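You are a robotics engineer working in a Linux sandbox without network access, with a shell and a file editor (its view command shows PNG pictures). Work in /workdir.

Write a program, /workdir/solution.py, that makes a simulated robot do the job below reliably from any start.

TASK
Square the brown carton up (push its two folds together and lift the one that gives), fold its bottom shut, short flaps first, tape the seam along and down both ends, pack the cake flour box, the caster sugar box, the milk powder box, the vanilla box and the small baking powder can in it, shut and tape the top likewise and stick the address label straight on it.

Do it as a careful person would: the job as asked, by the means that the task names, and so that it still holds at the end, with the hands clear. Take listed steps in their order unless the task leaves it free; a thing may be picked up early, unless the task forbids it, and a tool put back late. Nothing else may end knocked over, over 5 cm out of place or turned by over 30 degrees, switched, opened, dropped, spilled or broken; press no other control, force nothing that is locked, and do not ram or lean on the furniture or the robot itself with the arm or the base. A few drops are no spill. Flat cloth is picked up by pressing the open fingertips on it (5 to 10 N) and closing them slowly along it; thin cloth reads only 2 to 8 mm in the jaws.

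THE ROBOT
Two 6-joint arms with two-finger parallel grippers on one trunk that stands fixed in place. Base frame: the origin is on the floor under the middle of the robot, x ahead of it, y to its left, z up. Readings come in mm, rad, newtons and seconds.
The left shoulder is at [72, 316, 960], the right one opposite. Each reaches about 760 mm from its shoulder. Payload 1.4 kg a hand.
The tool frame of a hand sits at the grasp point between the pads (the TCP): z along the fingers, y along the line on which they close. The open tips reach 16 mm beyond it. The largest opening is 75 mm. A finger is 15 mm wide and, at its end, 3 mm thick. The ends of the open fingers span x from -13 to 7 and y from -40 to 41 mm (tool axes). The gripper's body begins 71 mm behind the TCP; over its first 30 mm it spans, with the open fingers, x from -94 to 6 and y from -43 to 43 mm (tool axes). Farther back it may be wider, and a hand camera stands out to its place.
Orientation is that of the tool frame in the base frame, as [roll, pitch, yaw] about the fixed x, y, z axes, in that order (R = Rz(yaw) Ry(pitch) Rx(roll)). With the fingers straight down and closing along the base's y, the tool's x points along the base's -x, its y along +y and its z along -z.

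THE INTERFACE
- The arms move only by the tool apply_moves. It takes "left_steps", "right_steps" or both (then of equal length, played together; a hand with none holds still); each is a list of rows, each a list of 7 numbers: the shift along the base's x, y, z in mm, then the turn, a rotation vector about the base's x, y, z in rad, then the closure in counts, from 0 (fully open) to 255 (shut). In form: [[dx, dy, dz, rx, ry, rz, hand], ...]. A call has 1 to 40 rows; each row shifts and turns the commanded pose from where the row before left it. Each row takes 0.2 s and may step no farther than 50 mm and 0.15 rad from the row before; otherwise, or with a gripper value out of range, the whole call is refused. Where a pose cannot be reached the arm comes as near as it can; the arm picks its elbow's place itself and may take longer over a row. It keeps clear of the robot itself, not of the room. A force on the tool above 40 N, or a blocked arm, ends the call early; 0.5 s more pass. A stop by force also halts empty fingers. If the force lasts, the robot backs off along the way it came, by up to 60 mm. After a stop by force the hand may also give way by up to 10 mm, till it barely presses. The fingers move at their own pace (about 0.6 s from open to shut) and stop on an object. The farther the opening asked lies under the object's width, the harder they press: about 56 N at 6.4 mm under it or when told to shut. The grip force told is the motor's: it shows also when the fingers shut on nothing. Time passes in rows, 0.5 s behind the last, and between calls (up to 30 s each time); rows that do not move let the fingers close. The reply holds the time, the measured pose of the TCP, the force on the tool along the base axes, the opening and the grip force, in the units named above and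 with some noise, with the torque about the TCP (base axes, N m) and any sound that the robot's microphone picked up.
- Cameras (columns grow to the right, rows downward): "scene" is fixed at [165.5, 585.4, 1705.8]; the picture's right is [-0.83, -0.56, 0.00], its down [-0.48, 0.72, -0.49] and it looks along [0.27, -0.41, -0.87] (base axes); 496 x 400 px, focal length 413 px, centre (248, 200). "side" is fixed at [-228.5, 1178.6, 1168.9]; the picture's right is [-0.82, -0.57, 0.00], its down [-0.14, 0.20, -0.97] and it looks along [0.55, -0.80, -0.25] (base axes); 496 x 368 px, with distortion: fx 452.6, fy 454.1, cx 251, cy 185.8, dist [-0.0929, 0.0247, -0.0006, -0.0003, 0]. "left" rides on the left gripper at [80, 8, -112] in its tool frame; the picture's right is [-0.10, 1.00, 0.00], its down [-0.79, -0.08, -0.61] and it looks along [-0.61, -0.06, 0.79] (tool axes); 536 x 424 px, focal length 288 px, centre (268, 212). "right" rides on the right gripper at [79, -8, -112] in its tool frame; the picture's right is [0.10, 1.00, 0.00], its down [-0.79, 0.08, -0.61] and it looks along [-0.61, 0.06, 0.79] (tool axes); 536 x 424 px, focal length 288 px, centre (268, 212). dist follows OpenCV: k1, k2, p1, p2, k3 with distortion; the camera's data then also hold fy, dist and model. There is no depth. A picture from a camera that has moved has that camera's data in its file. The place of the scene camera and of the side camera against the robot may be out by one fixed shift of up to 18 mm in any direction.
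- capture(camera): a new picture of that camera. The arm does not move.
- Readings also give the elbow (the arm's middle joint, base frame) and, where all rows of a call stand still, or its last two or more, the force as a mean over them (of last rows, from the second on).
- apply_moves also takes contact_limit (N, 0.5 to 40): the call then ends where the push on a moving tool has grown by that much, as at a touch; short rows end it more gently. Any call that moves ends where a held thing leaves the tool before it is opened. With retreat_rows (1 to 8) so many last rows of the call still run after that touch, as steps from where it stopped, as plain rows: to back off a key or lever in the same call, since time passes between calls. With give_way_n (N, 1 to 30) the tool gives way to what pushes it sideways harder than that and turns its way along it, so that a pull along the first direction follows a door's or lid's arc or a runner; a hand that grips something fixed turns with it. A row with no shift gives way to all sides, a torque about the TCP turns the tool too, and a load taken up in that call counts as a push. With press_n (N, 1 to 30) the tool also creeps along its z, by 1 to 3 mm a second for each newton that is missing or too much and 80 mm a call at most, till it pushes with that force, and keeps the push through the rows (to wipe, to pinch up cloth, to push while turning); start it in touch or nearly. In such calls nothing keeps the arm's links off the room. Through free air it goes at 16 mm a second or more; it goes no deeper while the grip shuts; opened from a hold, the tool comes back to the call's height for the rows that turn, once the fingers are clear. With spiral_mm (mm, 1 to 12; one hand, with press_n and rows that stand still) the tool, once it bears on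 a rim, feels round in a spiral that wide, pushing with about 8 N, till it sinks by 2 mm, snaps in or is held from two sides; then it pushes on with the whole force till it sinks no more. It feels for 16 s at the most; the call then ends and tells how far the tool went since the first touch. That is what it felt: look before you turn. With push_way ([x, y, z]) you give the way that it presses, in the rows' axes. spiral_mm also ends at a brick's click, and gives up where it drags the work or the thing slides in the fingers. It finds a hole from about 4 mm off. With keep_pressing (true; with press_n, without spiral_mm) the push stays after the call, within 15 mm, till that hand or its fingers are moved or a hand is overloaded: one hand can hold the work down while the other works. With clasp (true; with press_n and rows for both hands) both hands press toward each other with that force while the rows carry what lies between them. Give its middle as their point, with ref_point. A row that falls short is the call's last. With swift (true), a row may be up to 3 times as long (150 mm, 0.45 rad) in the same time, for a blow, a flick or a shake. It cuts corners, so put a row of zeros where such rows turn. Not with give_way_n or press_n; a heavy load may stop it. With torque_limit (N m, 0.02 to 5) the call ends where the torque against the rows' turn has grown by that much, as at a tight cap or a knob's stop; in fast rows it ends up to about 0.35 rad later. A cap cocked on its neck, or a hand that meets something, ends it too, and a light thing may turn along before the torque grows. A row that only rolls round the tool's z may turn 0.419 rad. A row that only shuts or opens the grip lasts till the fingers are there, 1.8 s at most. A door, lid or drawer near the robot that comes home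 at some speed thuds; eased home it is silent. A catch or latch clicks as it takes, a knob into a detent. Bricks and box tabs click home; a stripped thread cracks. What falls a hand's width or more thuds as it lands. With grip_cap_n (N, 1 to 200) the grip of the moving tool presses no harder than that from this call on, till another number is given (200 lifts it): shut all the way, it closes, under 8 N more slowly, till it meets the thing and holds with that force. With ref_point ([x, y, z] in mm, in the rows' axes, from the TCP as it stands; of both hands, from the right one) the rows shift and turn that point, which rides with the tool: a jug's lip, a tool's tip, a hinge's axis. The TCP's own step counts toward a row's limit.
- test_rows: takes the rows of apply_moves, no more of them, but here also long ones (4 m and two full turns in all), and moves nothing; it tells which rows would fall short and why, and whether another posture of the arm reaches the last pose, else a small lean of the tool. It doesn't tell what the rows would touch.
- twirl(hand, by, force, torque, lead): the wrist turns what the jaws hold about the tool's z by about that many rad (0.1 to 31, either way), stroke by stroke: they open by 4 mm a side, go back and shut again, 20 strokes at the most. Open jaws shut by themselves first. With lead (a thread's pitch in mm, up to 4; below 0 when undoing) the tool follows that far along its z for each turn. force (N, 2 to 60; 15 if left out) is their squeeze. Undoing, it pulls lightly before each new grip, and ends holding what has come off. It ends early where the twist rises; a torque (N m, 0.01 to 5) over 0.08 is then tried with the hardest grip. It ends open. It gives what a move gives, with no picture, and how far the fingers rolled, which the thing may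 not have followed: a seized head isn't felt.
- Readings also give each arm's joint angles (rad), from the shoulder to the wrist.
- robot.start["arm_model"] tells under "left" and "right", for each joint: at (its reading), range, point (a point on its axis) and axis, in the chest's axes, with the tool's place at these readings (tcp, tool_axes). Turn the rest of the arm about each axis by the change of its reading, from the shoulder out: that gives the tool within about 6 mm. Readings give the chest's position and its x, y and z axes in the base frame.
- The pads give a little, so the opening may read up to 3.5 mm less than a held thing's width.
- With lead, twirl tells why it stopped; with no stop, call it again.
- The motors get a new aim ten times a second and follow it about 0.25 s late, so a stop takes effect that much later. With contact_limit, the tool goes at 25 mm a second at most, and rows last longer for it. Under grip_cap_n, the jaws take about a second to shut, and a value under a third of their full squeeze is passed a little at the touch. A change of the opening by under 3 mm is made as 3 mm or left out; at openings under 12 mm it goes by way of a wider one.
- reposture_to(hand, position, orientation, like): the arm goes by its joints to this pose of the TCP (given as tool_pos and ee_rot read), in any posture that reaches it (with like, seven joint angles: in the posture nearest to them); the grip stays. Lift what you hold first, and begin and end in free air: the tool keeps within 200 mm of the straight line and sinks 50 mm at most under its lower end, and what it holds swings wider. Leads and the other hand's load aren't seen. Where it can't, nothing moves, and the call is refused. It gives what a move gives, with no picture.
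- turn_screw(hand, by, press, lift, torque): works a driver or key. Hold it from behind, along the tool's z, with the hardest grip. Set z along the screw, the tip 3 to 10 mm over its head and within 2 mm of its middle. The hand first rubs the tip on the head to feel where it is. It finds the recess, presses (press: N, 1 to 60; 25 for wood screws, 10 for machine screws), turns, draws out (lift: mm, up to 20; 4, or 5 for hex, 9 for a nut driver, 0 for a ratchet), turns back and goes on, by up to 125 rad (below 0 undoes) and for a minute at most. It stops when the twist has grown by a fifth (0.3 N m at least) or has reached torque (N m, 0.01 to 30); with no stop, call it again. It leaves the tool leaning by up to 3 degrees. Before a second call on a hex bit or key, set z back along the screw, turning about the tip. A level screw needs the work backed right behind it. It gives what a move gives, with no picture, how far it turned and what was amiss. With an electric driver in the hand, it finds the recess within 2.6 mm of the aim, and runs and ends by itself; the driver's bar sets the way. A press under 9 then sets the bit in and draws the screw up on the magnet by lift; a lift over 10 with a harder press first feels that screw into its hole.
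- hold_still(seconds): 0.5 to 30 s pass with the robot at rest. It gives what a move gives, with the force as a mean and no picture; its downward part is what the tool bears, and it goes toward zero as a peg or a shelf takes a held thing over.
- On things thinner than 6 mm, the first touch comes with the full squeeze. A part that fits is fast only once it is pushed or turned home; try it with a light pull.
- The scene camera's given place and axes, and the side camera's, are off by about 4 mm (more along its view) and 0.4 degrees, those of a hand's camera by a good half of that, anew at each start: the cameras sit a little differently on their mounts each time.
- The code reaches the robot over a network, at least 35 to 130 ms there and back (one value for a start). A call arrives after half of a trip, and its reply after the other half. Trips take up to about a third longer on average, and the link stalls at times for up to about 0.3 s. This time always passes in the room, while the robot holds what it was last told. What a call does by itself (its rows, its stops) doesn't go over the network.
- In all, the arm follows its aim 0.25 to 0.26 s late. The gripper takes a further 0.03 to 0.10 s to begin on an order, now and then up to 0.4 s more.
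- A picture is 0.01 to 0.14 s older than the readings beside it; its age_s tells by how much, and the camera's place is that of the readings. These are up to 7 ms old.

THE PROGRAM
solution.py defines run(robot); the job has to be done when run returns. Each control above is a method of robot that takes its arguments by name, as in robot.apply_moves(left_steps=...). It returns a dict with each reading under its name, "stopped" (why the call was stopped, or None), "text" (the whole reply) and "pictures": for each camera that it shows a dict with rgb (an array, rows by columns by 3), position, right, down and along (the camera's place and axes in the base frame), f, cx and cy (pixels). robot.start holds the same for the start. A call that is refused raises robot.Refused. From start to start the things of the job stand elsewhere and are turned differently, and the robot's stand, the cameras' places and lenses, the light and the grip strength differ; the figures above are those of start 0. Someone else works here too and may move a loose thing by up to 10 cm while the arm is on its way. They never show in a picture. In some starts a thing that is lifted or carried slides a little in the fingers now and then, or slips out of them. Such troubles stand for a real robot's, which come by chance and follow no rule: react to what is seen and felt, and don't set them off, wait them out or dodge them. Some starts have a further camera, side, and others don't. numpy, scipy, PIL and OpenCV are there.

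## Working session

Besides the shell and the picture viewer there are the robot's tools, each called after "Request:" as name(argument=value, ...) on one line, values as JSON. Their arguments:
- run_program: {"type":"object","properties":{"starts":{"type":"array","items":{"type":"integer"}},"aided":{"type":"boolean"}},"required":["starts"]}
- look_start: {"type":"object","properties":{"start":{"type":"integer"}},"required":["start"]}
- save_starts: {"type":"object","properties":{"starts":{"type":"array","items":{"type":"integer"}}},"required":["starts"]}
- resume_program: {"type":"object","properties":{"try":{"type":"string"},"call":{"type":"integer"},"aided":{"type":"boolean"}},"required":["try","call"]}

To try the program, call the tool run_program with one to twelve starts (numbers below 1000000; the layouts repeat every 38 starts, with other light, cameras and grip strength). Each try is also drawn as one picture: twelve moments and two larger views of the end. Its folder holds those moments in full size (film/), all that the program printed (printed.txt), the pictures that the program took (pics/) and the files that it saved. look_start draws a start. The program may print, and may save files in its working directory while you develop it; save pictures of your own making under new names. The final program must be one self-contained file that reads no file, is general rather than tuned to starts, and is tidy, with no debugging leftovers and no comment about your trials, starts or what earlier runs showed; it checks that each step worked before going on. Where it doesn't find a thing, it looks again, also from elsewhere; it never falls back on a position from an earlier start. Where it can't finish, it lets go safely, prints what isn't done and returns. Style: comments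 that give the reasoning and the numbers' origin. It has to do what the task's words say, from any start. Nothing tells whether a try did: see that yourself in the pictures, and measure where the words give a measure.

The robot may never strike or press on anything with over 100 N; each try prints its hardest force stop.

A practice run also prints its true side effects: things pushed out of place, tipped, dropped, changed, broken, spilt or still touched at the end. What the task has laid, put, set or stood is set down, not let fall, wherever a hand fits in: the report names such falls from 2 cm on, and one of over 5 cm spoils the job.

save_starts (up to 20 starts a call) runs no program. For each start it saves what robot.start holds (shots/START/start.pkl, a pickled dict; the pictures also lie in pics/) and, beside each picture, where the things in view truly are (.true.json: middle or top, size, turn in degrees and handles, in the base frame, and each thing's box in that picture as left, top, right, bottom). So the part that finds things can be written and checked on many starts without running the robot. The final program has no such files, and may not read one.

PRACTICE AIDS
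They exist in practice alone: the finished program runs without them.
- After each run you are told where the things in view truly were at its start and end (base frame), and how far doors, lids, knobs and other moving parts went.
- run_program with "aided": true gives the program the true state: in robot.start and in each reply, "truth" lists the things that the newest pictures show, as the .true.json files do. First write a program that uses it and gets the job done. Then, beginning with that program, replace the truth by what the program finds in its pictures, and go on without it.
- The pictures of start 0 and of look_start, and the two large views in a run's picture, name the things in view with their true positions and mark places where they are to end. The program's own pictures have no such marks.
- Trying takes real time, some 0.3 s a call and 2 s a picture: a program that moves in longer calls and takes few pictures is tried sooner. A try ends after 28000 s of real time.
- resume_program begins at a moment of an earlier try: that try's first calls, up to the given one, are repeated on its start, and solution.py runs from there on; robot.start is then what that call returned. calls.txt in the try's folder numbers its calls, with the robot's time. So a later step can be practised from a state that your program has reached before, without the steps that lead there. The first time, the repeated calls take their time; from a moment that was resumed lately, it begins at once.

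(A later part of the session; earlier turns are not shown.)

```bash
cd /workdir && cat src/a_base.py src/b_robot.py
```

```text
from copy import copy
from functools import cached_property
from itertools import product

import cv2
import numpy as np
from scipy.linalg import block_diag
from scipy.optimize import least_squares
from scipy.sparse.csgraph import dijkstra
from scipy.spatial.distance import cdist
from scipy.spatial.transform import Rotation

# ----------------------------------------------------------------------------------------------
# Geometry. Lengths in mm; a pose is (point, rotation matrix) in the base frame.
# ----------------------------------------------------------------------------------------------
X, Y, Z = np.eye(3)
LEFT, RIGHT = "left", "right"
SIDE = {LEFT: 1, RIGHT: -1}
OTHER = {LEFT: RIGHT, RIGHT: LEFT}


class Trouble(Exception):
    """A step could not be brought about; the message says which."""


def vec(*values):
    return np.array(values, float)


def unit(v):
    return np.asarray(v, float) / np.linalg.norm(v)


def turned(rotvec):
    return cv2.Rodrigues(np.asarray(rotvec, float))[0]


def rot(axis, degrees):
    return turned(unit(axis) * np.radians(degrees))


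def rotvec(R):
    return Rotation.from_matrix(R).as_rotvec()


def cross(a, b):
    return vec(a[1] * b[2] - a[2] * b[1], a[2] * b[0] - a[0] * b[2], a[0] * b[1] - a[1] * b[0])


def frame(z, x=None, y=None):
    """Axes with z as given, and x (or y) as near to the given direction as it can be."""
    z = unit(z)
    if y is None:
        y = cross(z, x)
    x = unit(cross(y, z))
    return np.column_stack([x, cross(z, x), z])


# ----------------------------------------------------------------------------------------------
# The arms. robot.start["arm_model"], turned back to all joints at zero, gives these figures.
# ----------------------------------------------------------------------------------------------
JOINT_RANGE = np.array([[-2.583, 3.019], [-1.536, 2.059], [0.035, 3.054],
                        [-1.536, 1.536], [0.035, 3.107], [-2.059, 2.059]])
UPPER_ARM, FOREARM, FOREARM_KINK, WRIST_LINK = 264.0, np.hypot(245, 60), np.arctan2(60, 245), 74.0
WRIST_TO_TCP = vec(44, 0, 166.3)
JOINT_LEVER = vec(400, 400, 330, 230, 170, 110)    # about how far a radian of each joint moves the hand


def chain(hand, q):
    """Tool pose at joint angles q, and a point on each joint's axis with that axis."""
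    s = SIDE[hand]
    out, across = vec(np.cos(q[0]), -s * np.sin(q[0]), 0), vec(s * np.sin(q[0]), np.cos(q[0]), 0)

    def leaning(angle):
        return out * np.sin(angle) + Z * np.cos(angle)

    foot = vec(60, 300 * s, 960)
    shoulder = foot + 20 * out
    elbow = shoulder + UPPER_ARM * leaning(q[1])
    knuckle = elbow + FOREARM * leaning(q[1] + q[2] - FOREARM_KINK)
    link, normal = leaning(q[1] + q[2] + q[3]), leaning(q[1] + q[2] + q[3] + np.pi / 2)
    wrist = knuckle + WRIST_LINK * link
    z = link * np.sin(q[4]) - s * across * np.cos(q[4])
    x = normal * np.cos(q[5]) - s * cross(z, normal) * np.sin(q[5])
    R = np.column_stack([x, cross(z, x), z])
    points = np.array([foot, shoulder, elbow, knuckle, wrist, wrist])
    axes = np.array([-s * Z, across, across, across, -s * normal, -s * z])
    return wrist + R @ WRIST_TO_TCP, R, points, axes


def pose_at(hand, q):
    return chain(hand, q)[:2]


def joints_for(hand, p, R):
    """Joint angles for a tool pose, and the room (rad) left to the nearest limit; < 0: no reach."""
    s = SIDE[hand]
    wrist = p - R @ WRIST_TO_TCP - vec(60, 300 * s, 960)
    azimuth = np.arctan2(wrist[1], wrist[0])
    out = vec(np.cos(azimuth), np.sin(azimuth), 0)
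    z = R[:, 2]
    pitch = np.arctan2(z @ out, z[2])
    if pitch < -1:
        pitch += 2 * np.pi
    normal = out * np.cos(pitch) - Z * np.sin(pitch)
    r, h = wrist @ out - 20 - WRIST_LINK * np.sin(pitch), wrist[2] - WRIST_LINK * np.cos(pitch)
    span = np.hypot(r, h)
    bend = np.arccos(np.clip((span ** 2 - UPPER_ARM ** 2 - FOREARM ** 2) / (2 * UPPER_ARM * FOREARM), -1, 1))
    q2 = np.arctan2(r, h) - np.arctan2(FOREARM * np.sin(bend), UPPER_ARM + FOREARM * np.cos(bend))
    q3 = bend + FOREARM_KINK
    q = vec(-s * azimuth, q2, q3, pitch - q2 - q3, np.arccos(np.clip(-s * (z @ cross(Z, out)), -1, 1)),
            -s * np.arctan2(-(R[:, 1] @ normal), R[:, 0] @ normal))
    # The last 8 mm before the arm is stretched straight count as out of reach.
    room = min((q - JOINT_RANGE[:, 0]).min(), (JOINT_RANGE[:, 1] - q).min(), (UPPER_ARM + FOREARM - 8 - span) / 100)
    return q, room


def torques(hand, q, force, at):
    """Joint torques (N m) from a force (N) at a point given in tool axes."""
    p, R, points, axes = chain(hand, q)
    return np.einsum("ij,ij->i", np.cross((p + R @ at - points) / 1000, force), axes)


def own_weight(hand, q):
    """Joint torques (N m) from the links' weight; the masses (kg) are those usual for such an arm."""
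    p, R, points, axes = chain(hand, q)
    links = [(1.24, (points[1] + points[2]) / 2), (0.85, (points[2] + points[3]) / 2),
             (0.46, 0.2 * points[3] + 0.8 * points[4]), (0.35, points[4] + 35 * R[:, 2]),
             (0.70, p + R @ vec(-40, 0, -85))]
    total = np.zeros(6)
    for k, (mass, centre) in enumerate(links):
        lever = (centre - points[:k + 2]) / 1000
        total[:k + 2] += 9.81 * mass * (lever[:, 0] * axes[:k + 2, 1] - lever[:, 1] * axes[:k + 2, 0])
    return total


class View:
    """A picture with the pose of its camera (axes: right, down, along)."""

    def __init__(self, picture):
        self.rgb = np.ascontiguousarray(picture["rgb"])
        self.p = vec(*picture["position"])
        self.R = Rotation.from_matrix(np.array([picture["right"], picture["down"], picture["along"]]).T).as_matrix()
        self.f = picture["f"]
        # Pixel centres lie at whole numbers here, half a pixel off the camera's own count.
        self.centre = vec(picture["cx"], picture["cy"]) - 0.5
        self.free = np.ones(self.rgb.shape[:2], bool)
        self.colour_maps = {}

    def project(self, points):
        local = (np.asarray(points) - self.p) @ self.R
        return self.centre + self.f * local[..., :2] / np.maximum(local[..., 2:], 1.0)

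    def rays(self, pixels):
        flat = (np.asarray(pixels, float) - self.centre) / self.f
        return np.concatenate([flat, np.ones(flat.shape[:-1] + (1,))], -1) @ self.R.T

    def on_level(self, pixels, z):
        rays = self.rays(pixels)
        return self.p + rays * ((z - self.p[2]) / np.minimum(rays[..., 2:], -1e-3))

    def shows(self, pixels):
        u, v = np.moveaxis(np.round(pixels).astype(int), -1, 0)
        rows, columns = self.free.shape
        return (u > 2) & (u < columns - 3) & (v > 2) & self.free[np.clip(v, 0, rows - 1), np.clip(u, 0, columns - 1)]

    @cached_property
    def gradients(self):
        """Slopes to the right and downward, of log brightness and two colour contrasts: free of the exposure."""
        logs = np.log(cv2.GaussianBlur(self.rgb.astype(np.float32), (0, 0), 0.6) + 20)
        planes = logs @ np.float32([[1 / 3, 1, 0], [1 / 3, -1, 1], [1 / 3, 0, -1]])
        return [cv2.Scharr(planes, -1, *way, scale=1 / 32) * self.free[..., None] for way in ((1, 0), (0, 1))]

    def gradients_at(self, pixels):
        return np.concatenate([cv2.remap(g, np.float32(pixels), None, cv2.INTER_LINEAR) for g in self.gradients], -1)

    @cached_property
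    def edge_maps(self):
        """For eight directions, at half size: the strongest such edge within 4 pixels, less what is usual there."""
        maps, gradients = [], np.concatenate([cv2.blur(g, (2, 2)) for g in self.gradients], -1)
        for angle in np.arange(8) * np.pi / 8:
            near = cv2.dilate(edge_strength(gradients, np.float32([-np.sin(angle), np.cos(angle)])), np.ones((6, 6)))
            near = cv2.GaussianBlur(near, (0, 0), 1.5)[::2, ::2]
            maps.append(np.pad((near - cv2.blur(near, (21, 21))) * self.free[::2, ::2], 1))
        return np.array(maps)

    def half_size(self, pixels):
        """Rows and columns in the maps, which are of half the size and have a border of zeros."""
        last = (vec(*self.free.shape[::-1]) + 1) // 2 + 1
        return tuple(np.moveaxis(np.clip(pixels / 2 + 1.5, 0, last).astype(int), -1, 0)[::-1])

    def near_edges(self, pixels, directions):
        return self.edge_maps[(np.round(directions * 8 / np.pi).astype(int) % 8, *self.half_size(pixels))]

    def coloured(self, pixels, hue, saturation):
        """How much more of a colour there is at these pixels than all round them. Colour casts shift hues by 12 degrees."""
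        if hue not in self.colour_maps:
            h, s, v = np.moveaxis(cv2.cvtColor(self.rgb.astype(np.float32) / 255, cv2.COLOR_RGB2HSV), -1, 0)
            like = (np.abs((h - hue + 180) % 360 - 180) < 18) * np.clip((s - saturation) / 0.15, 0, 1) * (v > 0.15) * self.free
            self.colour_maps[hue] = np.pad((cv2.blur(like, (5, 5)) - cv2.blur(like, (121, 121)))[::2, ::2], 1)
        return self.colour_maps[hue][self.half_size(pixels)]
# ----------------------------------------------------------------------------------------------
# Moving the soft arms to true poses.
# ----------------------------------------------------------------------------------------------
# A joint comes to rest this far behind its command (measured on free moves, rad).
FRICTION_LAG = np.radians([0.35, 0.75, 0.9, 0.85, 0.8, 0.65])
# Motor torque for each radian of lag (N m), from the lag under known loads.
STIFFNESS = vec(80, 80, 80, 10, 10, 10)
# Give of the gears between a motor and its link (rad for each N m), from bundle-adjusted pictures.
GEAR_GIVE = np.radians([0.04, 0.04, 0.04, 0.35, 0.8, 0.5])
OPEN, SHUT = 0, 255


def jaws(width):
    """The closure in counts for an opening in mm."""
    return int(round(255 * (1 - np.clip(width, 0, 75) / 75)))


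class Arm:
    """What is known of one arm: how its true joints differ from the read ones, and its command."""

    def __init__(self, hand, reading):
        self.hand = hand
        self.offset = np.zeros(6)    # true minus read joint angles, found from pictures
        self.give = GEAR_GIVE.copy()
        self.mount = np.zeros(6)     # error of the camera's stated place (mm) and turn (rad), tool axes
        self.bias = np.zeros(6)      # lag that friction and load don't explain, learnt while moving
        self.way = np.zeros(6)       # the direction in which each joint moved last
        self.load = (0.0, np.zeros(3))    # weight (N) in the hand and its centre in tool axes
        self.held = None             # its shape, as balls in tool axes
        self.push = np.zeros(3)      # force (N) that it is to exert
        self.touch = vec(-3, 0, 16)  # the point, in tool axes, with which it does so
        self.grip = jaws(reading[hand + "_grip_width"])
        self.read(reading)
        self.command = self.read_pose
        self.aim = self.pose()

    def read(self, reading):
        h = self.hand
        self.read_pose = (vec(*reading[h + "_tool_pos"]), Rotation.from_euler("xyz", reading[h + "_ee_rot"]).as_matrix())
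        self.q = joints_for(h, *self.read_pose)[0]
        self.force = vec(*reading.get(h + "_mean force", reading[h + "_contact_force"]))
        self.twist = vec(*reading[h + "_torque"])
        self.width = reading[h + "_grip_width"]

    def load_torque(self, q):
        return torques(self.hand, q, -self.load[0] * Z, self.load[1]) - torques(self.hand, q, self.push, self.touch)

    def true_minus_read(self, q):
        return self.offset + self.give * (own_weight(self.hand, q) + self.load_torque(q))

    def pose(self):
        """The true pose of the tool."""
        return pose_at(self.hand, self.q + self.true_minus_read(self.q))

    def point(self, in_tool):
        p, R = self.pose()
        return p + R @ in_tool

    def reading_for(self, pose):
        """The joint readings at which the tool truly has this pose."""
        q = joints_for(self.hand, *pose)[0]
        return q - self.true_minus_read(q)

    def room(self, pose):
        return joints_for(self.hand, *pose_at(self.hand, self.reading_for(pose)))[1]

    def balls(self, q=None):
        return arm_balls(self.hand, joints_for(self.hand, *self.aim)[0] if q is None else q, self.width, self.held)

    def command_for(self, q):
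        return q + self.bias + self.way * FRICTION_LAG - self.load_torque(q) / STIFFNESS

    def row_to(self, command):
        (p0, R0), (p1, R1) = self.command, command
        self.command = command
        return [*map(float, p1 - p0), *map(float, rotvec(R1 @ R0.T)), int(round(self.grip))]


def between(a, b, t):
    return a[0] + (b[0] - a[0]) * t, turned(rotvec(b[1] @ a[1].T) * t) @ a[1]


def distance(a, b):
    return max(np.linalg.norm(a[0] - b[0]), 250 * np.linalg.norm(rotvec(a[1] @ b[1].T)))


def spaced(way, count=None):
    """Evenly spaced postures along a way through joint space, some 30 mm apart unless a count is given."""
    gone = np.r_[0, np.cumsum(np.linalg.norm(np.diff(way, axis=0) * JOINT_LEVER, axis=1) + 1e-6)]
    at = np.linspace(0, gone[-1], 1 + (count or int(gone[-1] / 30) + 1))[1:]
    return np.column_stack([np.interp(at, gone, joint) for joint in np.transpose(way)])


class Robot:
    """Both arms, moved along true poses."""

    def __init__(self, link):
        self.link = link
        self.arm = {hand: Arm(hand, link.start) for hand in SIDE}
        self.reading = link.start
        self.room = Room()

    def send(self, rows, **options):
        """Play rows for one hand or both; False if a force stopped them."""
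        count = len(next(iter(rows.values())))
        for first in range(0, count, 40):
            steps = {hand + "_steps": r[first:first + 40] for hand, r in rows.items()}
            self.reading = self.link.apply_moves(**steps, **options)
            for arm in self.arm.values():
                arm.read(self.reading)
            if self.reading["stopped"]:
                for hand in rows:
                    arm = self.arm[hand]
                    arm.command, arm.aim = arm.read_pose, arm.pose()
                return False
        return True

    def follow(self, paths, speed=150.0, wait=0, **options):
        """Lead the hands through their lists of waypoints (of equal length) in straight lines.

        A waypoint is a pose, to which the force that the hand is to exert and then its closure may
        be added. speed is in mm/s, a radian of turn counting as 250 mm. wait rows stand still at the end.
        """
        points = {hand: [] for hand in paths}
        last = {hand: (*self.arm[hand].aim, self.arm[hand].push, self.arm[hand].grip) for hand in paths}
        for step in zip(*paths.values()):
            far = max(distance(point, last[hand]) for hand, point in zip(paths, step))
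            count = max(1, int(np.ceil(far / min(0.2 * speed, 32.0) - 0.1)))
            for hand, point in zip(paths, step):
                a, b = last[hand], (*point, *last[hand][len(point):])
                points[hand] += [(*between(a, b, t), a[2] + (b[2] - a[2]) * t, a[3] + (b[3] - a[3]) * t)
                                 for t in np.arange(1, count + 1) / count]
                last[hand] = b
        for hand in paths:
            for point in points[hand]:
                if self.arm[hand].room(point[:2]) < -0.03:
                    raise Trouble(f"the {hand} arm cannot reach {np.round(point[0])}")
        commands = {}
        for hand in paths:
            arm = self.arm[hand]
            turning_point = arm.reading_for(arm.aim)
            commands[hand] = []
            for p, R, push, grip in points[hand] + points[hand][-1:] * wait:
                arm.aim, arm.push = (p, R), push
                q = arm.reading_for(arm.aim)
                # The allowance for friction swings over as a joint turns back, within 0.4 degrees.
                arm.way = np.clip(arm.way + (q - turning_point) / 0.0035, -1, 1)
                turning_point = q
                commands[hand].append((*pose_at(hand, np.clip(arm.command_for(q), *(JOINT_RANGE + [0.01, -0.01]).T)), grip))
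        return self.play(commands, **options)

    def play(self, commands, **options):
        """Send commanded poses (and closures) as rows, splitting steps over the limits of 50 mm and 0.15 rad."""
        rows = {hand: [] for hand in commands}
        for step in zip(*commands.values()):
            starts = [self.arm[hand].command for hand in commands]
            parts = int(max(max(np.linalg.norm(b[0] - a[0]) / 49, np.linalg.norm(rotvec(b[1] @ a[1].T)) / 0.148)
                            for a, b in zip(starts, step))) + 1
            for hand, a, b in zip(commands, starts, step):
                arm = self.arm[hand]
                arm.grip = b[2] if len(b) > 2 else arm.grip
                rows[hand] += [arm.row_to(between(a, b, (k + 1) / parts)) for k in range(parts)]
        return self.send(rows, **options)

    def line(self, hand, p=None, R=None, push=None, **options):
        arm = self.arm[hand]
        pose = [now if new is None else new for new, now in zip((p, R, push), (*arm.aim, arm.push))]
        return self.follow({hand: [pose]}, **options)

    def shift(self, hand, by, **options):
        return self.line(hand, self.arm[hand].aim[0] + by, **options)

    def arc(self, hand, pose, start=None, count=6):
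        """Poses on the way that turns all joints evenly, which stays within their ranges."""
        q0, q1 = (joints_for(hand, *end[:2])[0] for end in (start or self.arm[hand].aim, pose))
        return [pose_at(hand, q0 + (q1 - q0) * k / count) for k in range(1, count)] + [pose]

    def swing(self, goals, **options):
        return self.follow({hand: self.arc(hand, pose) for hand, pose in goals.items()}, **options)

    def travel(self, goals, speed=220.0, **options):
        """Take hands to their goals by free ways: together if they stay apart, else one after the other."""
        if len(goals) == 2:
            ways = {hand: self.room.route(self.arm[hand], goal, None) for hand, goal in goals.items()}
            count = max(len(spaced(way)) for way in ways.values())
            ways = {hand: spaced(way, count) for hand, way in ways.items()}
            apart = [apartness(self.arm[LEFT].balls(a), self.arm[RIGHT].balls(b)) for a, b in zip(ways[LEFT], ways[RIGHT])]
            if min(apart) >= min(35, apart[0] - 2, apart[-1] - 2):
                return self.follow({hand: [pose_at(hand, q) for q in way] for hand, way in ways.items()}, speed, **options)
        # The hand whose goal lies farther from the other hand goes first.
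        for hand in sorted(goals, key=lambda h: -apartness(self.arm[h].balls(joints_for(h, *goals[h][:2])[0]), self.arm[OTHER[h]].balls())):
            way = spaced(self.room.route(self.arm[hand], goals[hand], self.arm[OTHER[hand]].balls()))
            self.follow({hand: [pose_at(hand, q) for q in way]}, speed, **options)

    def settle(self, *hands, within=1.5, tries=3):
        """In free air: nudge the joints that friction has left off their aim."""
        for _ in range(tries):
            commands = {}
            for hand in hands:
                arm = self.arm[hand]
                p, R = arm.pose()
                if max(np.linalg.norm(p - arm.aim[0]), 120 * np.linalg.norm(rotvec(R @ arm.aim[1].T))) < within:
                    continue
                q = arm.reading_for(arm.aim)
                error = q - arm.q
                off = np.abs(error) > np.radians([0.1, 0.12, 0.12, 0.25, 0.25, 0.4])
                onward = off & (error * arm.way > 0)
                arm.bias = np.clip(arm.bias + np.where(onward, 0.9 * error, 0.4 * error * off), -0.06, 0.06)
                arm.way = np.where(off & ~onward, 0.8 * np.sign(error), arm.way)
                commands[hand] = [pose_at(hand, arm.command_for(q))] * 2
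            if not commands:
                return
            self.play(commands)

    def grip(self, closures, wait=2, **options):
        for hand, closure in closures.items():
            self.arm[hand].grip = closure
        return self.play({hand: [self.arm[hand].command] * wait for hand in closures}, **options)

    def look(self, hand):
        """A picture from a hand's camera, placed by the arm's true pose."""
        arm = self.arm[hand]
        view = View(self.link.capture(camera=hand)["pictures"][hand])
        p, R = arm.read_pose
        view.hand, view.q, view.torque = hand, arm.q, own_weight(hand, arm.q) + arm.load_torque(arm.q)
        view.on_tool = R.T @ (view.p - p), R.T @ view.R
        view.free = clear_of_fingers(view.rgb.shape[:2], arm.width)
        place(view, arm)
        return view


def place(view, arm, play=0.0):
    """Set a hand picture's pose from its joint readings; play is an extra turn of each joint."""
    p, R = pose_at(view.hand, view.q + arm.offset + arm.give * view.torque + play)
    view.p = p + R @ (view.on_tool[0] + arm.mount[:3])
    view.R = R @ turned(arm.mount[3:]) @ view.on_tool[1]
    # How far the camera may yet be shifted and turned: by the joints' play, and by 1 mm and 0.1 degrees more.
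    by_play = camera_slopes(view)[0] * PLAY_SPREAD
    view.doubt = by_play @ by_play.T + np.diag(np.repeat([1, np.radians(0.1)], 3) ** 2)


def clear_of_fingers(shape, width):
    """Where a hand's picture is not hidden by its own gripper (outlines read off such pictures)."""
    hidden = np.zeros(shape, np.uint8)
    hidden[295:] = 1
    inward = 2.0 * (75 - width) / 2
    for side in (-1, 1):
        outline = [(76 - inward, 156), (58 - inward, 172), (58 - 1.3 * inward, 300), (250 - 2.2 * inward, 300)]
        cv2.fillConvexPoly(hidden, np.int32([(268 + side * u, v) for u, v in outline]), 1)
    return hidden == 0
```

```bash
cd /workdir && cat src/b_room.py src/c_calib.py
```

```text
# ----------------------------------------------------------------------------------------------
# Keeping clear: the things are boxes, and an arm is a cloud of points and balls.
# ----------------------------------------------------------------------------------------------
TABLE = 740.0


class Box:
    def __init__(self, p, R, size):
        self.p, self.R, self.size = np.asarray(p, float), R, np.asarray(size, float)

    def corners(self):
        return self.p + (np.array(list(product((-0.5, 0.5), repeat=3))) * self.size) @ self.R.T


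def gaps(balls, boxes):
    """The least distance from balls (x, y, z, radius) to each box; below zero they are inside."""
    axes = np.array([box.R for box in boxes])
    local = balls[:, :3] @ axes - np.einsum("bi,bij->bj", np.array([box.p for box in boxes]), axes)[:, None]
    over = np.abs(local) - np.array([box.size for box in boxes])[:, None] / 2
    return (np.linalg.norm(np.maximum(over, 0), axis=2) + np.minimum(over.max(2), 0) - balls[:, 3]).min(1)


def apartness(a, b):
    return (cdist(a[:, :3], b[:, :3]) - a[:, 3:] - b[:, 3]).min()


def carried(balls, p, R):
    return np.column_stack([p + balls[:, :3] @ R.T, balls[:, 3]])


def rod(a, b, radius, count):
    return np.column_stack([np.linspace(a, b, count), np.full(count, radius)])


# The gripper in tool axes, as stated and as measured in the scene camera's pictures: a finger is a
# wedge from its 20 x 3 mm end to its 110 x 25 mm root; behind come rail, motor and camera.
FINGER = np.vstack([rod((x0, y0, 16), (x1, y1, -58), 0, 8) for y0, y1 in ((0, 0), (3, 25))
                    for x0, x1 in zip(np.linspace(-13, 7, 5), np.linspace(-107, 7, 5))])
HAND_BODY = np.vstack([rod((x, -33, -75), (x, 33, -75), 12, 5) for x in np.linspace(-88, -6, 5)]
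                      + [rod((-44, 0, -110), (-44, 0, -170), 30, 3), rod((-83, 0, -98), (-83, 0, -98), 18, 1),
                         rod((0, 0, -122), (55, 0, -122), 8, 4), rod((82, -8, -123), (82, 8, -123), 21, 2)])


def arm_balls(hand, q, width, held=None):
    """The arm from the elbow on, with what it holds (balls in tool axes)."""
    p, R, points, axes = chain(hand, q)
    finger, normal = FINGER + [0, width / 2, 0, 0], -SIDE[hand] * axes[4]
    on_tool = [finger, finger * [1, -1, 1, 1], HAND_BODY] + ([] if held is None else [held])
    knuckle = points[3] - 40 * normal
    return np.vstack([carried(np.vstack(on_tool), p, R), rod(points[4] - 70 * normal, points[4] - 40 * normal, 32, 2),
                      rod(knuckle - 14 * axes[3], knuckle + 14 * axes[3], 35, 2), rod(points[2], points[3], 30, 8)])


class Room:
    """The things round the arms, each a list of boxes under its name."""

    def __init__(self):
        square = np.eye(3)
        self.things = {"table": [Box((700, 0, TABLE - 50), square, (1060, 1800, 100))],
                       "robot": [Box((34, 0, 830), square, (268, 840, 66)), Box((0, 0, 1300), square, (70, 70, 900))]}

    def boxes(self, but=()):
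        return [box for name, boxes in self.things.items() if name not in but for box in boxes]

    def clearance(self, balls, others=None, but=()):
        least = gaps(balls, self.boxes(but)).min()
        if others is not None:
            least = min(least, apartness(balls, others))
        return least

    def route(self, arm, goal, others, margin=24.0):
        """Postures that take an arm to a goal with the margin kept, save near ends that have less.

        The shortest way over a net of postures is tried, and where it fails that link is struck out.
        """
        hand, width = arm.hand, max(arm.width, 75 * (1 - arm.grip / 255))

        def free(q):
            return self.clearance(arm_balls(hand, q, width, arm.held), others)

        ends = [joints_for(hand, *pose[:2])[0] for pose in (arm.aim, goal)]
        allowed = [(pose, free(q)) for pose, q in zip((arm.aim, goal), ends)]

        def fine(q):
            here = pose_at(hand, q)
            return free(q) >= min(margin, *(have - 2 + 0.2 * np.linalg.norm(here[0] - pose[0]) for pose, have in allowed))

        def steps(a, b):
            count = int(np.abs((b - a) * JOINT_LEVER).sum() / 22) + 1
            return [a + (b - a) * (k + 1) / count for k in range(count)]

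        dice, nodes, verdicts = np.random.default_rng(0), list(ends), {}
        for spread in (0, 0.12, 0.25, 0.4, 0.5):
            if spread:
                near = [joints_for(hand, p + far * way, R)[0] for p, R in (arm.aim[:2], goal[:2]) for far in (250 * spread, 500 * spread)
                        for way in (Z, -R[:, 2], unit(Z - R[:, 2]), SIDE[hand] * Y, -X)]
                near += [ends[0] + dice.uniform(-0.1, 1.1) * (ends[1] - ends[0]) + dice.normal(0, spread, 6) for _ in range(50)]
                nodes += [q for q in np.clip(near, *(JOINT_RANGE + [0.06, -0.06]).T)
                          if joints_for(hand, *pose_at(hand, q))[1] > 0.03 and fine(q)]
            lengths = cdist(np.array(nodes) * JOINT_LEVER, np.array(nodes) * JOINT_LEVER) + 40
            for _ in range(120):
                for (i, j), good in verdicts.items():
                    lengths[i, j] *= good
                before = dijkstra(lengths, indices=0, return_predecessors=True)[1]
                if before[1] < 0:
                    break
                way = [1]
                while way[0] != 0:
                    way.insert(0, before[way[0]])
                for i, j in zip(way, way[1:]):
                    if (i, j) not in verdicts:
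                        between_them = steps(nodes[i], nodes[j])
                        verdicts[i, j] = verdicts[j, i] = all(map(fine, between_them[1::2] + between_them[::2]))
                    if not verdicts[i, j]:
                        break
                else:
                    return [nodes[i] for i in way]
        raise Trouble(f"the {hand} arm finds no free way to {np.round(goal[0])}")
# ----------------------------------------------------------------------------------------------
# Calibration: the joints' offsets, from how the same spots appear in pictures from many postures.
# ----------------------------------------------------------------------------------------------
def feature_tracks(views):
    """Spots seen in two or more pictures, as lists of (picture number, pixel)."""
    sift, matcher, found = cv2.SIFT_create(1200, contrastThreshold=0.015), cv2.BFMatcher(), []
    for view in views:
        keys, marks = sift.detectAndCompute(cv2.cvtColor(view.rgb, cv2.COLOR_RGB2GRAY), view.free.astype(np.uint8))
        # OpenCV's SIFT reports places a quarter pixel too far right and down.
        found.append((np.array([k.pt for k in keys]).reshape(-1, 2) - 0.25, marks))
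    parent = {}

    def root(item):
        while parent.setdefault(item, item) != item:
            item = parent[item]
        return item

    for i, a in enumerate(views):
        for j, b in enumerate(views[:i]):
            if min(len(found[i][0]), len(found[j][0])) < 12:
                continue
            pairs = np.array([(m.queryIdx, m.trainIdx) for m, second in matcher.knnMatch(found[i][1], found[j][1], k=2)
                              if m.distance < 0.75 * second.distance]).reshape(-1, 2)
            if len(pairs) < 10:
                continue
            flat_a, flat_b = (found[i][0][pairs[:, 0]] - a.centre) / a.f, (found[j][0][pairs[:, 1]] - b.centre) / b.f
            agree = cv2.findEssentialMat(flat_a, flat_b, np.eye(3), cv2.RANSAC, 0.99, 1 / a.f)[1]
            if agree is not None and agree.sum() >= 9:
                for m, n in pairs[agree.ravel() > 0]:
                    parent[root((i, m))] = root((j, n))
    groups = {}
    for item in list(parent):
        groups.setdefault(root(item), []).append(item)
    return [[(i, found[i][0][k]) for i, k in group] for group in groups.values()
            if len({i for i, _ in group}) == len(group)]


def meeting_point(origins, directions):
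    """The point nearest to several rays, and how well they fix it (0: parallel)."""
    d = directions / np.linalg.norm(directions, axis=1, keepdims=True)
    across = np.eye(3) - d[:, :, None] * d[:, None, :]
    total = across.sum(0)
    return np.linalg.solve(total + 1e-9 * np.eye(3), np.einsum("nij,nj->i", across, origins)), np.linalg.eigvalsh(total)[0]


def pixel_slopes(view, points):
    """How pixels move with their points (n, 2, 3) and with a shift and turn of the camera (n, 2, 6)."""
    lever = points - view.p
    local = lever @ view.R
    slope = np.zeros((len(points), 2, 3))
    slope[:, 0, 0] = slope[:, 1, 1] = 1
    slope[:, :, 2] = -local[:, :2] / local[:, 2:]
    slope = (view.f / local[:, 2])[:, None, None] * slope @ view.R.T
    return slope, np.concatenate([-slope, np.cross(slope, lever[:, None, :])], 2)


def camera_slopes(view):
    """How a hand camera shifts and turns with each joint (6, 6), and with its mount (6, 6)."""
    _, R, points, axes = chain(view.hand, view.q)
    return np.hstack([np.cross(axes, view.p - points), axes]).T, np.kron(np.eye(2), R)


# Spread of the unknowns before any picture: joint offsets and play (measured over many postures), the
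# gears' give, and the mount (the stated 2 mm and 0.25 degrees).
OFFSET_SPREAD = np.radians([0.6, 0.6, 0.6, 2.5, 2.5, 2.5])
PLAY_SPREAD = np.radians([0.18, 0.1, 0.1, 0.2, 0.2, 0.2])
ARM_SPREAD = np.r_[OFFSET_SPREAD, 0.5 * GEAR_GIVE, [1.5] * 3, np.radians([0.2] * 3)]


class Calibration:
    """Bundle adjustment over both arms' unknowns (18 each) and each picture's joint play (6)."""

    def __init__(self, arms, views):
        self.arms, self.views = arms, views
        self.values = np.zeros(36 + 6 * len(views))
        self.spread = np.r_[ARM_SPREAD, ARM_SPREAD, np.tile(PLAY_SPREAD, len(views))]
        self.apply()
        points, sightings = [], []
        for track in feature_tracks(views):
            origins = np.array([views[i].p for i, _ in track])
            point, firmness = meeting_point(origins, np.array([views[i].rays(pixel) for i, pixel in track]))
            # Keep what lies on or over the table, seen from two sides, and off by no more than 9 degrees.
            miss = max(np.linalg.norm(views[i].project(point) - pixel) for i, pixel in track)
            if firmness > 0.01 and miss < 45 and 150 < point[0] < 1100 and abs(point[1]) < 800 and 660 < point[2] < 1200:
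                sightings += [(i, len(points), *pixel) for i, pixel in track]
                points.append(point)
        self.points, sightings = np.array(points).reshape(-1, 3), np.array(sightings).reshape(-1, 4)
        self.seen_in, self.seen, self.pixels = sightings[:, 0].astype(int), sightings[:, 1].astype(int), sightings[:, 2:]
        self.miss = np.zeros(len(sightings))

    def apply(self):
        for k, hand in enumerate(SIDE):
            arm, own = self.arms[hand], self.values[18 * k:18 * k + 18]
            arm.offset, arm.give, arm.mount = own[:6].copy(), GEAR_GIVE + own[6:12], own[12:].copy()
        for i, view in enumerate(self.views):
            place(view, self.arms[view.hand], self.values[36 + 6 * i:42 + 6 * i])

    def camera_by_values(self, i):
        view, slopes = self.views[i], np.zeros((6, len(self.values)))
        by_joint, by_mount = camera_slopes(view)
        first = 18 * list(SIDE).index(view.hand)
        slopes[:, first:first + 18] = np.hstack([by_joint, by_joint * view.torque, by_mount])
        slopes[:, 36 + 6 * i:42 + 6 * i] = by_joint
        return slopes

    def step(self, tolerance, more=(0, 0)):
        """One Gauss-Newton step; sightings off by over tolerance pixels count less and less.

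        more: a further normal matrix and gradient over the cameras' shifts and turns, which are returned.
        """
        n, m = len(self.views), len(self.points)
        cameras, gradient = np.zeros((6 * n, 6 * n)), np.zeros(6 * n)
        mixed, own, own_gradient = np.zeros((6 * n, m, 3)), np.tile(1e-5 * np.eye(3), (m, 1, 1)), np.zeros((m, 3))
        for i, view in enumerate(self.views):
            mine, block = self.seen_in == i, slice(6 * i, 6 * i + 6)
            which = self.seen[mine]
            error = view.project(self.points[which]) - self.pixels[mine]
            self.miss[mine] = np.linalg.norm(error, axis=1)
            # A feature's place is good to about 0.4 pixels.
            weight = 1 / (0.4 * np.sqrt(1 + (self.miss[mine] / tolerance) ** 2))
            by_point, by_camera = (s * weight[:, None, None] for s in pixel_slopes(view, self.points[which]))
            error = error * weight[:, None]
            cameras[block, block] = np.einsum("nki,nkj->ij", by_camera, by_camera)
            gradient[block] = np.einsum("nki,nk->i", by_camera, error)
            mixed[block, which] = np.einsum("nki,nkj->inj", by_camera, by_point)
            own[which] += np.einsum("nki,nkj->nij", by_point, by_point)
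            own_gradient[which] += np.einsum("nki,nk->ni", by_point, error)
        inverse = np.linalg.inv(own)
        reduced = np.einsum("cmi,mij->cmj", mixed, inverse).reshape(6 * n, -1)
        cameras -= reduced @ mixed.reshape(6 * n, -1).T
        gradient -= reduced @ own_gradient.ravel()
        cameras, gradient = cameras + more[0], gradient + more[1]
        slopes = np.vstack([self.camera_by_values(i) for i in range(n)]) * self.spread
        normal = slopes.T @ cameras @ slopes + np.eye(len(self.values))
        change = -np.linalg.solve(normal, slopes.T @ gradient + self.values / self.spread)
        self.values += change * self.spread
        self.points -= np.einsum("mij,mj->mi", inverse, own_gradient + np.einsum("cmi,c->mi", mixed, slopes @ change))
        self.apply()
        return slopes @ change

    def solve(self):
        for k in range(22):
            self.step(max(0.6, 20 * 0.8 ** k))

    def refine(self, things, names):
        """Go on with the edges of the named things as well: their known sizes and heights fix scale and level."""
        free = np.array(SLIDES) > 0
        for reach in (4, 3, 2, 2, 1.5, 1.2, 1.2):
            more, equations = [0, 0], {}
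            for name in names:
                matrix, gradient = edge_equations(things[name], free, self.views, bulk_of(things, name), reach)
                own, mixed = np.linalg.inv(matrix[:3, :3] + 0.01 * np.eye(3)), matrix[:3, 3:]
                more = [more[0] + matrix[3:, 3:] - mixed.T @ own @ mixed, more[1] + gradient[3:] - mixed.T @ own @ gradient[:3]]
                equations[name] = own, mixed, gradient[:3]
            change = self.step(0.6, more)
            for name, (own, mixed, gradient) in equations.items():
                things[name] = things[name].changed(np.eye(6)[free].T @ -own @ (gradient + mixed @ change))


def pointing(tilt, toward=0.0, roll=0.0):
    """Tool axes with the fingers raised by tilt degrees from straight down, toward that azimuth."""
    return rot(Z, toward) @ rot(Y, -tilt) @ frame(-Z, x=-X) @ rot(Z, roll)


# Postures of the left arm for the survey (the right one mirrors them): place, tilt, azimuth, roll.
# They keep 200 mm over the table, short of the leaflet, and turn every wrist joint both ways.
SURVEY = [((235, 420, 1070), 17, 5, 0), ((350, 400, 1000), 8, 0, -40), ((340, 400, 1020), 45, -55, -25),
          ((330, 230, 1000), 55, -20, 45), ((290, 150, 1080), 20, -20, 0), ((370, 190, 1000), 22, -10, 65),
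          ((380, 220, 980), 40, 25, -60), ((260, 520, 1050), 12, 10, 30), ((330, 380, 1060), 25, 40, 10)]


def survey_pose(hand, place, tilt, toward, roll):
    s = SIDE[hand]
    return vec(*place) * [1, s, 1], pointing(tilt, s * toward, s * roll)


def survey(robot):
    """Look over the table from all survey postures and calibrate the arms from the pictures."""
    views = []
    for arm in robot.arm.values():
        arm.grip = SHUT    # shut fingers hide less of the picture
    for posture in SURVEY:
        robot.swing({hand: survey_pose(hand, *posture) for hand in SIDE}, speed=160, wait=2)
        views += [robot.look(hand) for hand in SIDE]
    calibration = Calibration(robot.arm, views)
    calibration.solve()
    for arm in robot.arm.values():
        arm.aim = arm.pose()
    return calibration
```

```bash
cd /workdir && cat src/c_sight.py src/d_carton.py src/e_things.py
```

```text
# ----------------------------------------------------------------------------------------------
# Seeing: a thing of known shape is laid over the pictures so that its edges fall on theirs.
# ----------------------------------------------------------------------------------------------
# The twelve edges of a unit cube: their ends, and the normals of the two faces that meet there.
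CUBE_FACES = np.array([[a * u, b * v] for u, v in ((Y, Z), (Z, X), (X, Y)) for a, b in product((-1, 1), repeat=2)])
CUBE_ENDS = np.array([[(u + v + s * cross(u, v)) / 2 for s in (-1, 1)] for u, v in CUBE_FACES])


def box_edges(boxes):
    return (np.vstack([box.p + (CUBE_ENDS * box.size) @ box.R.T for box in boxes] + [np.zeros((0, 2, 3))]),
            np.vstack([CUBE_FACES @ box.R.T for box in boxes] + [np.zeros((0, 2, 3))]))


def ring_edges(middle, radius, facing):
    """A level circle as edges of some 6 mm; facing is 1 for a top's rim and -1 for a foot's."""
    count = int(radius)
    angles = np.linspace(0, 2 * np.pi, count + 1)
    out = np.column_stack([np.cos(angles), np.sin(angles), 0 * angles])
    rim = middle + radius / np.cos(np.pi / count) * out
    return np.stack([rim[:-1], rim[1:]], 1), np.stack([(out[:-1] + out[1:]) / 2, np.tile(facing * Z, (count, 1))], 1)


class Thing:
    """A rigid thing. In its own axes: boxes and rings that show as edges, and boxes for its bulk.

    A coloured one has paint: its hue (degrees), its least saturation, and points that show them.
    """

    paint = None

    def __init__(self, p, parts=(), rings=(), bulk=None, paint=None):
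        self.p, self.R, self.parts, self.bulk, self.paint = vec(*p), np.eye(3), parts, bulk or parts, paint
        self.own_edges = [np.vstack(rows) for rows in zip(box_edges(parts), *(ring_edges(*ring) for ring in rings))]

    def at(self, p, R):
        other = copy(self)
        other.p, other.R = p, R
        return other

    def changed(self, by):
        """Shifted by the first three figures (mm) and turned by the next three (degrees)."""
        return self.at(self.p + by[:3], turned(np.radians(by[3:6])) @ self.R)

    def placed(self, boxes):
        return [Box(self.p + self.R @ box.p, self.R @ box.R, box.size) for box in boxes]

    def boxes(self):
        return self.placed(self.bulk)

    def solids(self):
        return self.placed(self.parts)

    def edges(self):
        return self.p + self.own_edges[0] @ self.R.T, self.own_edges[1] @ self.R.T


def crossed(starts, ends, boxes):
    """Which of the straight lines from starts to ends touch one of the boxes."""
    if not boxes:
        return np.zeros(len(starts), bool)
    axes, half = np.array([box.R for box in boxes]), np.array([box.size for box in boxes])[:, None] / 2
    start, way = (starts - np.array([box.p for box in boxes])[:, None]) @ axes, (ends - starts) @ axes + 1e-9
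    low, high = (-half - start) / way, (half - start) / way
    enter, leave = np.minimum(low, high).max(2), np.maximum(low, high).min(2)
    return ((enter < leave) & (leave > 0) & (enter < 1)).any(0)


class Spots:
    """Points along a thing's edges, step mm apart, but for edges that lie flush with another face."""

    def __init__(self, thing, step=8.0, only=None):
        ends, faces = thing.edges()
        counts = np.round(np.linalg.norm(ends[:, 1] - ends[:, 0], axis=1) / step + 0.05).astype(int)
        counts = np.maximum(counts, np.linalg.norm(ends[:, 1] - ends[:, 0], axis=1) > 5)
        if only is not None:
            counts *= np.isin(np.arange(len(counts)), only)
        edge = np.repeat(np.arange(len(counts)), counts)
        share = (np.arange(len(edge)) - (np.cumsum(counts) - counts)[edge] + 0.5) / counts[edge]
        points, self.solids = ends[edge, 0] + share[:, None] * (ends[edge, 1] - ends[edge, 0]), thing.solids()
        beyond = [points + 1.2 * faces[edge, k] - 0.6 * faces[edge, 1 - k] for k in (0, 1)]
        kept = ~(crossed(beyond[0], beyond[0], self.solids) | crossed(beyond[1], beyond[1], self.solids))
        self.edge, self.share, self.points, self.faces = edge[kept], share[kept, None], points[kept], faces[edge[kept]]
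        self.along = ends[self.edge, 1] - ends[self.edge, 0]
        self.along /= np.linalg.norm(self.along, axis=1, keepdims=True)

    def on(self, thing):
        """The same points, on the thing as changed."""
        ends = thing.edges()[0][self.edge]
        return ends[:, 0] + self.share * (ends[:, 1] - ends[:, 0])

    def unhidden(self, view, others):
        facing = np.einsum("nki,ni->nk", self.faces, view.p - self.points).max(1) > 0
        return facing & ~crossed(self.points + 0.4 * self.faces.sum(1), view.p, self.solids + others)

    def seen(self, view, others):
        """The numbers of the points that a picture shows, their pixels, and the edges' normals there."""
        pixels = view.project(self.points)
        which = np.flatnonzero(view.shows(pixels) & self.unhidden(view, others))
        along = view.project(self.points[which] + self.along[which]) - pixels[which]
        return which, pixels[which], along[:, ::-1] * [-1, 1] / (np.linalg.norm(along, axis=1, keepdims=True) + 1e-9)


def edge_strength(gradients, normals):
    """How clear an edge with these normals is (0 to 1); the table's grain makes about 0.02 a pixel."""
    x, y = normals[..., :1], normals[..., 1:]
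    across, along = gradients[..., :3] * x + gradients[..., 3:] * y, gradients[..., 3:] * x - gradients[..., :3] * y
    steep = np.maximum(np.linalg.norm(across, axis=-1) - 1.5 * np.linalg.norm(along, axis=-1), 0)
    return steep / (steep + 0.035)


def nearest_edges(view, pixels, normals, reach):
    """For each pixel, how far along its normal the likeliest edge within about reach lies, and its strength."""
    offsets = np.arange(-np.ceil(2 * reach) - 1, np.ceil(2 * reach) + 1.1, 0.5 if reach < 2 else 1)
    lines, along = pixels[:, None] + offsets[:, None] * normals[:, None], normals[:, None, ::-1] * [-1, 1]
    strength = edge_strength(sum(view.gradients_at(lines + k * along) for k in (-2, 0, 2)) / 3, normals[:, None])
    before, here, after = strength[:, :-2], strength[:, 1:-1], strength[:, 2:]
    peaks = here * (here >= before) * (here > after)
    best = np.arange(len(pixels)), (peaks * np.exp(-0.5 * (offsets[1:-1] / reach) ** 2)).argmax(1)
    between_steps = (after - before)[best] / np.maximum(2 * (2 * here - before - after)[best], 1e-6)
    return offsets[1:-1][best[1]] + np.clip(between_steps, -0.5, 0.5) * (offsets[1] - offsets[0]), peaks[best]


def support(thing, views, others, only=None, reach=1.2):
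    """The summed strength of the pictures' edges that lie on the thing's, and the number of points seen."""
    spots, total, count = Spots(thing, only=only), 0.0, 0
    for view in views:
        _, pixels, normals = spots.seen(view, others)
        if len(pixels):
            offset, strength = nearest_edges(view, pixels, normals, reach)
            total, count = total + strength @ np.exp(-0.5 * (offset / reach) ** 2), count + len(pixels)
    return total, count


def edge_equations(thing, free, views, others, reach):
    """Normal matrix and gradient of the edges' misfit, over the thing's free figures and the cameras' poses."""
    spots, count = Spots(thing), int(free.sum())
    slopes = np.stack([spots.on(thing.changed(0.1 * one)) - spots.points for one in np.eye(len(free))[free]], 2) / 0.1
    matrix, gradient = np.zeros((count + 6 * len(views),) * 2), np.zeros(count + 6 * len(views))
    for i, view in enumerate(views):
        which, pixels, normals = spots.seen(view, others)
        if len(which):
            offset, strength = nearest_edges(view, pixels, normals, reach)
            by_point, by_camera = (np.einsum("nk,nki->ni", normals, s) for s in pixel_slopes(view, spots.points[which]))
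            rows = np.hstack([np.einsum("ni,nij->nj", by_point, slopes[which]), by_camera])
            weight = strength / (1 + (offset / reach) ** 2) / reach ** 2
            mine = np.r_[:count, count + 6 * i:count + 6 * i + 6]
            matrix[np.ix_(mine, mine)] += rows.T * weight @ rows
            gradient[mine] -= rows.T @ (weight * offset)
    return matrix, gradient


def fitted(thing, spread, views, others, reaches=(4, 3, 3, 2, 2, 1.5, 1.2, 1, 1)):
    """The thing moved onto the edges, and the pictures' poses with the play that this shows.

    spread tells by how much each of the thing's figures may be off.
    """
    spread = np.asarray(spread, float)
    free, views = spread > 0, [copy(view) for view in views]
    stiffness = block_diag(np.diag(spread[free] ** -2), *(np.linalg.inv(view.doubt) for view in views))
    moved, count = np.zeros(len(stiffness)), int(free.sum())
    for reach in reaches:
        matrix, gradient = edge_equations(thing, free, views, others, reach)
        step = -np.linalg.solve(matrix + stiffness, gradient + stiffness @ moved)
        moved += step
        thing = thing.changed(np.eye(len(free))[free].T @ step[:count])
        for view, own in zip(views, step[count:].reshape(-1, 6)):
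            view.p, view.R = view.p + own[:3], turned(own[3:]) @ view.R
    return thing, views


def paint_shown(thing, view, shifts=np.zeros((1, 3))):
    """For each shift, how far the picture has the thing's colour where it would then be (0 to 1)."""
    if thing.paint is None:
        return np.zeros(len(shifts))
    hue, saturation, points = thing.paint
    return view.coloured(view.project(thing.p + points @ thing.R.T + shifts[:, None]), hue, saturation).mean(1)


def likeliest(thing, views, others, shifts, turns, count=4):
    """The best few of all places that a thing takes by these shifts and turns (degrees) about the upright."""
    scores = np.zeros((len(turns), len(shifts)))
    for k, turn in enumerate(turns):
        turned_thing = thing.changed(vec(0, 0, 0, 0, 0, turn))
        spots = Spots(turned_thing, 14.0)
        for view in views:
            which = spots.unhidden(view, others)
            points = spots.points[which] + shifts[:, None]
            middle = spots.points[which] + shifts.mean(0)
            along = view.project(middle + spots.along[which]) - view.project(middle)
            scores[k] += view.near_edges(view.project(points), np.arctan2(along[:, 1], along[:, 0])).sum(1)
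            scores[k] += 0.6 * len(middle) * paint_shown(turned_thing, view, shifts)
    found = []
    for _ in range(count):
        k, j = np.unravel_index(scores.argmax(), scores.shape)
        found.append(thing.changed(np.r_[shifts[j], 0, 0, turns[k]]))
        scores[np.ix_(np.abs(turns - turns[k]) < 7, np.linalg.norm(shifts - shifts[j], axis=1) < 14)] = -np.inf
    return found


def grid(ahead, across, step):
    """Level shifts of up to so many mm ahead or back, and to either side."""
    return np.array(list(product(*(step * np.arange(-int(far / step), int(far / step) + 1) for far in (ahead, across)), [0.0])))


def merit(thing, views, others):
    """How well the pictures bear a thing out. Chance gives up to 0.4 or so; little in view counts as little."""
    total, seen = np.transpose([support(thing, [view], others) for view in views])
    colour = seen @ [paint_shown(thing, view)[0] for view in views]
    return (total.sum() if thing.paint is None else 0.6 * total.sum() + 0.7 * colour) / (seen.sum() + 15)


def found(thing, spread, views, others, shifts, turns, count=4):
    """The best fit from among the likeliest places, and its merit."""
    guesses = likeliest(thing, views, others, shifts, np.asarray(turns, float), count)
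    fits = [fitted(guess, spread, views, others) for guess in guesses]
    return max(((guess, merit(guess, corrected, others)) for guess, corrected in fits), key=lambda fit: fit[1])
# ----------------------------------------------------------------------------------------------
# The carton: four walls round a parallelogram, and eight flaps. Sizes as measured in pictures.
# ----------------------------------------------------------------------------------------------
LONG, WIDE, HIGH, FLAP, CARD = 220.0, 150.0, 101.0, 75.0, 3.5
BOTTOM, TOP = -1, 1
FRONT, BACK = "front", "back"
WALLS = (FRONT, RIGHT, BACK, LEFT)
FLAPS = list(product((BOTTOM, TOP), WALLS))


class Carton(Thing):
    """Middle p, and axes R: along the seam (to the left), front to back wall, bottom to top.

    skew is the angle by which the end walls have risen from flat (90 degrees: square), and flaps
    holds how far each (end, wall) flap is folded in (90 degrees: shut).
    """

    def __init__(self, p, R, skew=90.0, flaps=None):
        self.p, self.R, self.skew = p, R, skew
        self.flaps = dict(flaps or {(end, wall): 0.0 for end in (BOTTOM, TOP) for wall in WALLS})

    def changed(self, by):
        """As for any thing; further figures change the skew and then the flaps' angles."""
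        by = np.pad(by, (0, 15 - len(by)))
        return Carton(self.p + by[:3], turned(np.radians(by[3:6])) @ self.R, self.skew + by[6],
                      {key: self.flaps[key] + more for key, more in zip(FLAPS, by[7:])})

    def wall(self, name):
        """The middle of a wall's inner face, its outward normal, its direction and its width."""
        along, across, up = self.R.T
        rising = across * np.sin(np.radians(self.skew)) - along * np.cos(np.radians(self.skew))
        if name in SIDE:
            return self.p + SIDE[name] * LONG / 2 * along, SIDE[name] * cross(rising, up), rising, WIDE
        s = 1 if name == BACK else -1
        return self.p + s * WIDE / 2 * rising, s * across, along, LONG

    def hinge(self, end, name):
        """The middle of a flap's crease; the short flaps' lies one card's thickness farther in."""
        return self.wall(name)[0] + end * (HIGH / 2 - CARD * (name in SIDE)) * self.R[:, 2]

    def flap(self, end, name, angle=None):
        """The way from a flap's crease to its free edge, and its outward normal."""
        angle = np.radians(self.flaps[end, name] if angle is None else angle)
        out, up = self.wall(name)[1], end * self.R[:, 2]
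        return up * np.cos(angle) - out * np.sin(angle), out * np.cos(angle) + up * np.sin(angle)

    def boxes(self):
        panels = []
        for name in WALLS:
            middle, out, _, width = self.wall(name)
            panels.append(Box(middle + CARD / 2 * out, frame(self.R[:, 2], y=out), (width, CARD, HIGH)))
            for end in (BOTTOM, TOP):
                way, normal = self.flap(end, name)
                panels.append(Box(self.hinge(end, name) + FLAP / 2 * way + CARD / 2 * normal, frame(way, y=normal),
                                  (width - 2 * CARD * (name in SIDE), CARD, FLAP)))
        return panels

    solids = boxes

    def edges(self):
        return box_edges(self.boxes())
# ----------------------------------------------------------------------------------------------
# The other things, with sizes as measured in pictures. All start at the middle of where they may be.
# ----------------------------------------------------------------------------------------------
TRAY_FLOOR, BOARD_TOP = TABLE + 4, TABLE + 8
SLIDES = (10, 10, 0, 0, 0, 6)          # spreads for a thing that stands on a known level
UNLEVELLED = (10, 10, 4, 0, 0, 6)      # the same while the cameras' heights are in doubt
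FLOUR, SUGAR, MILK, VANILLA, CAN = "cake flour box", "caster sugar box", "milk powder box", "vanilla box", "baking powder can"


def block(middle, *size):
    return Box(middle, np.eye(3), size)


def packet(hue, *size):
    """A box on the tray. Its faces bear white labels, so its colour shows near their rims."""
    rim = np.array([(x, y, 0.5) for x, y in product((-0.46, -0.2, 0.2, 0.46), (-0.43, 0.43))]) * size
    return Thing((450, 420, TRAY_FLOOR + size[2] / 2), [block(0 * Z, *size)], paint=(hue, 0.15, rim))


GOODS = {FLOUR: packet(219, 110, 55, 40), SUGAR: packet(341, 90, 50, 35), MILK: packet(135, 70, 45, 30),
         VANILLA: packet(274, 75, 30, 28),
         CAN: Thing((450, 420, TRAY_FLOOR + 20), rings=[(20 * Z, 25, 1), (-20 * Z, 25, -1)], bulk=[block(0 * Z, 50, 50, 40)],
                    paint=(28, 0.42, np.array(list(product((-10, 10), (-10, 10), (-5, 10))))))}
TRAY = Thing((430, 390, TABLE + 6), [block(0 * Z, 220, 320, 12)])
BOARD = Thing((470, -390, TABLE + 4), [block(0 * Z, 340, 280, 8)])
LEAFLET = Thing((660, 60, TABLE), [Box(rot(Y, 30) @ vec(1, 0, 148.5), rot(Y, 30), (2, 420, 297))])
TABLE_EDGE = Thing((290, 0, TABLE), [block(0 * Z, 0.2, 900, 0.2)])
FEEDER = Thing((420, -450, BOARD_TOP + 37), [block(0 * Z, 107, 119, 73)])
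LABEL = Thing((390, -450, BOARD_TOP + 75), [block(0 * Z, 114, 76, 0.4)])
# The tape gun lies on its side: x from the handle to the roller, z up. Tape runs from the roll over the roller.
ROLL, ROLLER, HANDLE = vec(35.5, 9.3, 0), vec(142, -50, 0), vec(-87.5, -17, 0)
GUN = Thing((480, -300, BOARD_TOP + 29), [block(HANDLE, 127, 21, 28)],
            [(ROLL + 23.7 * Z, 53, 1), (ROLL + 23.7 * Z, 37.4, 1), (ROLLER + 24 * Z, 12, 1)],
            [block(HANDLE, 127, 22, 28), block(ROLL, 100, 100, 58), block(vec(115, -38, 0), 78, 48, 56)],
            (0, 0.3, np.array([ROLL + vec(x, y, 24) for x, y in product((-18, 18), repeat=2)]
                              + [HANDLE + vec(x, 0, 10) for x in (-50, -17, 17, 50)])))


def flat_carton():
    """The carton as it comes: bottom flaps toward the robot, the end walls risen by 2 degrees."""
    return Carton(vec(450, 20, TABLE + CARD + WIDE / 2 * np.sin(np.radians(2))), np.column_stack([Y, Z, X]), 2.0)


def bulk_of(things, but):
    return [box for name, thing in things.items() if name != but for box in thing.boxes()]
```

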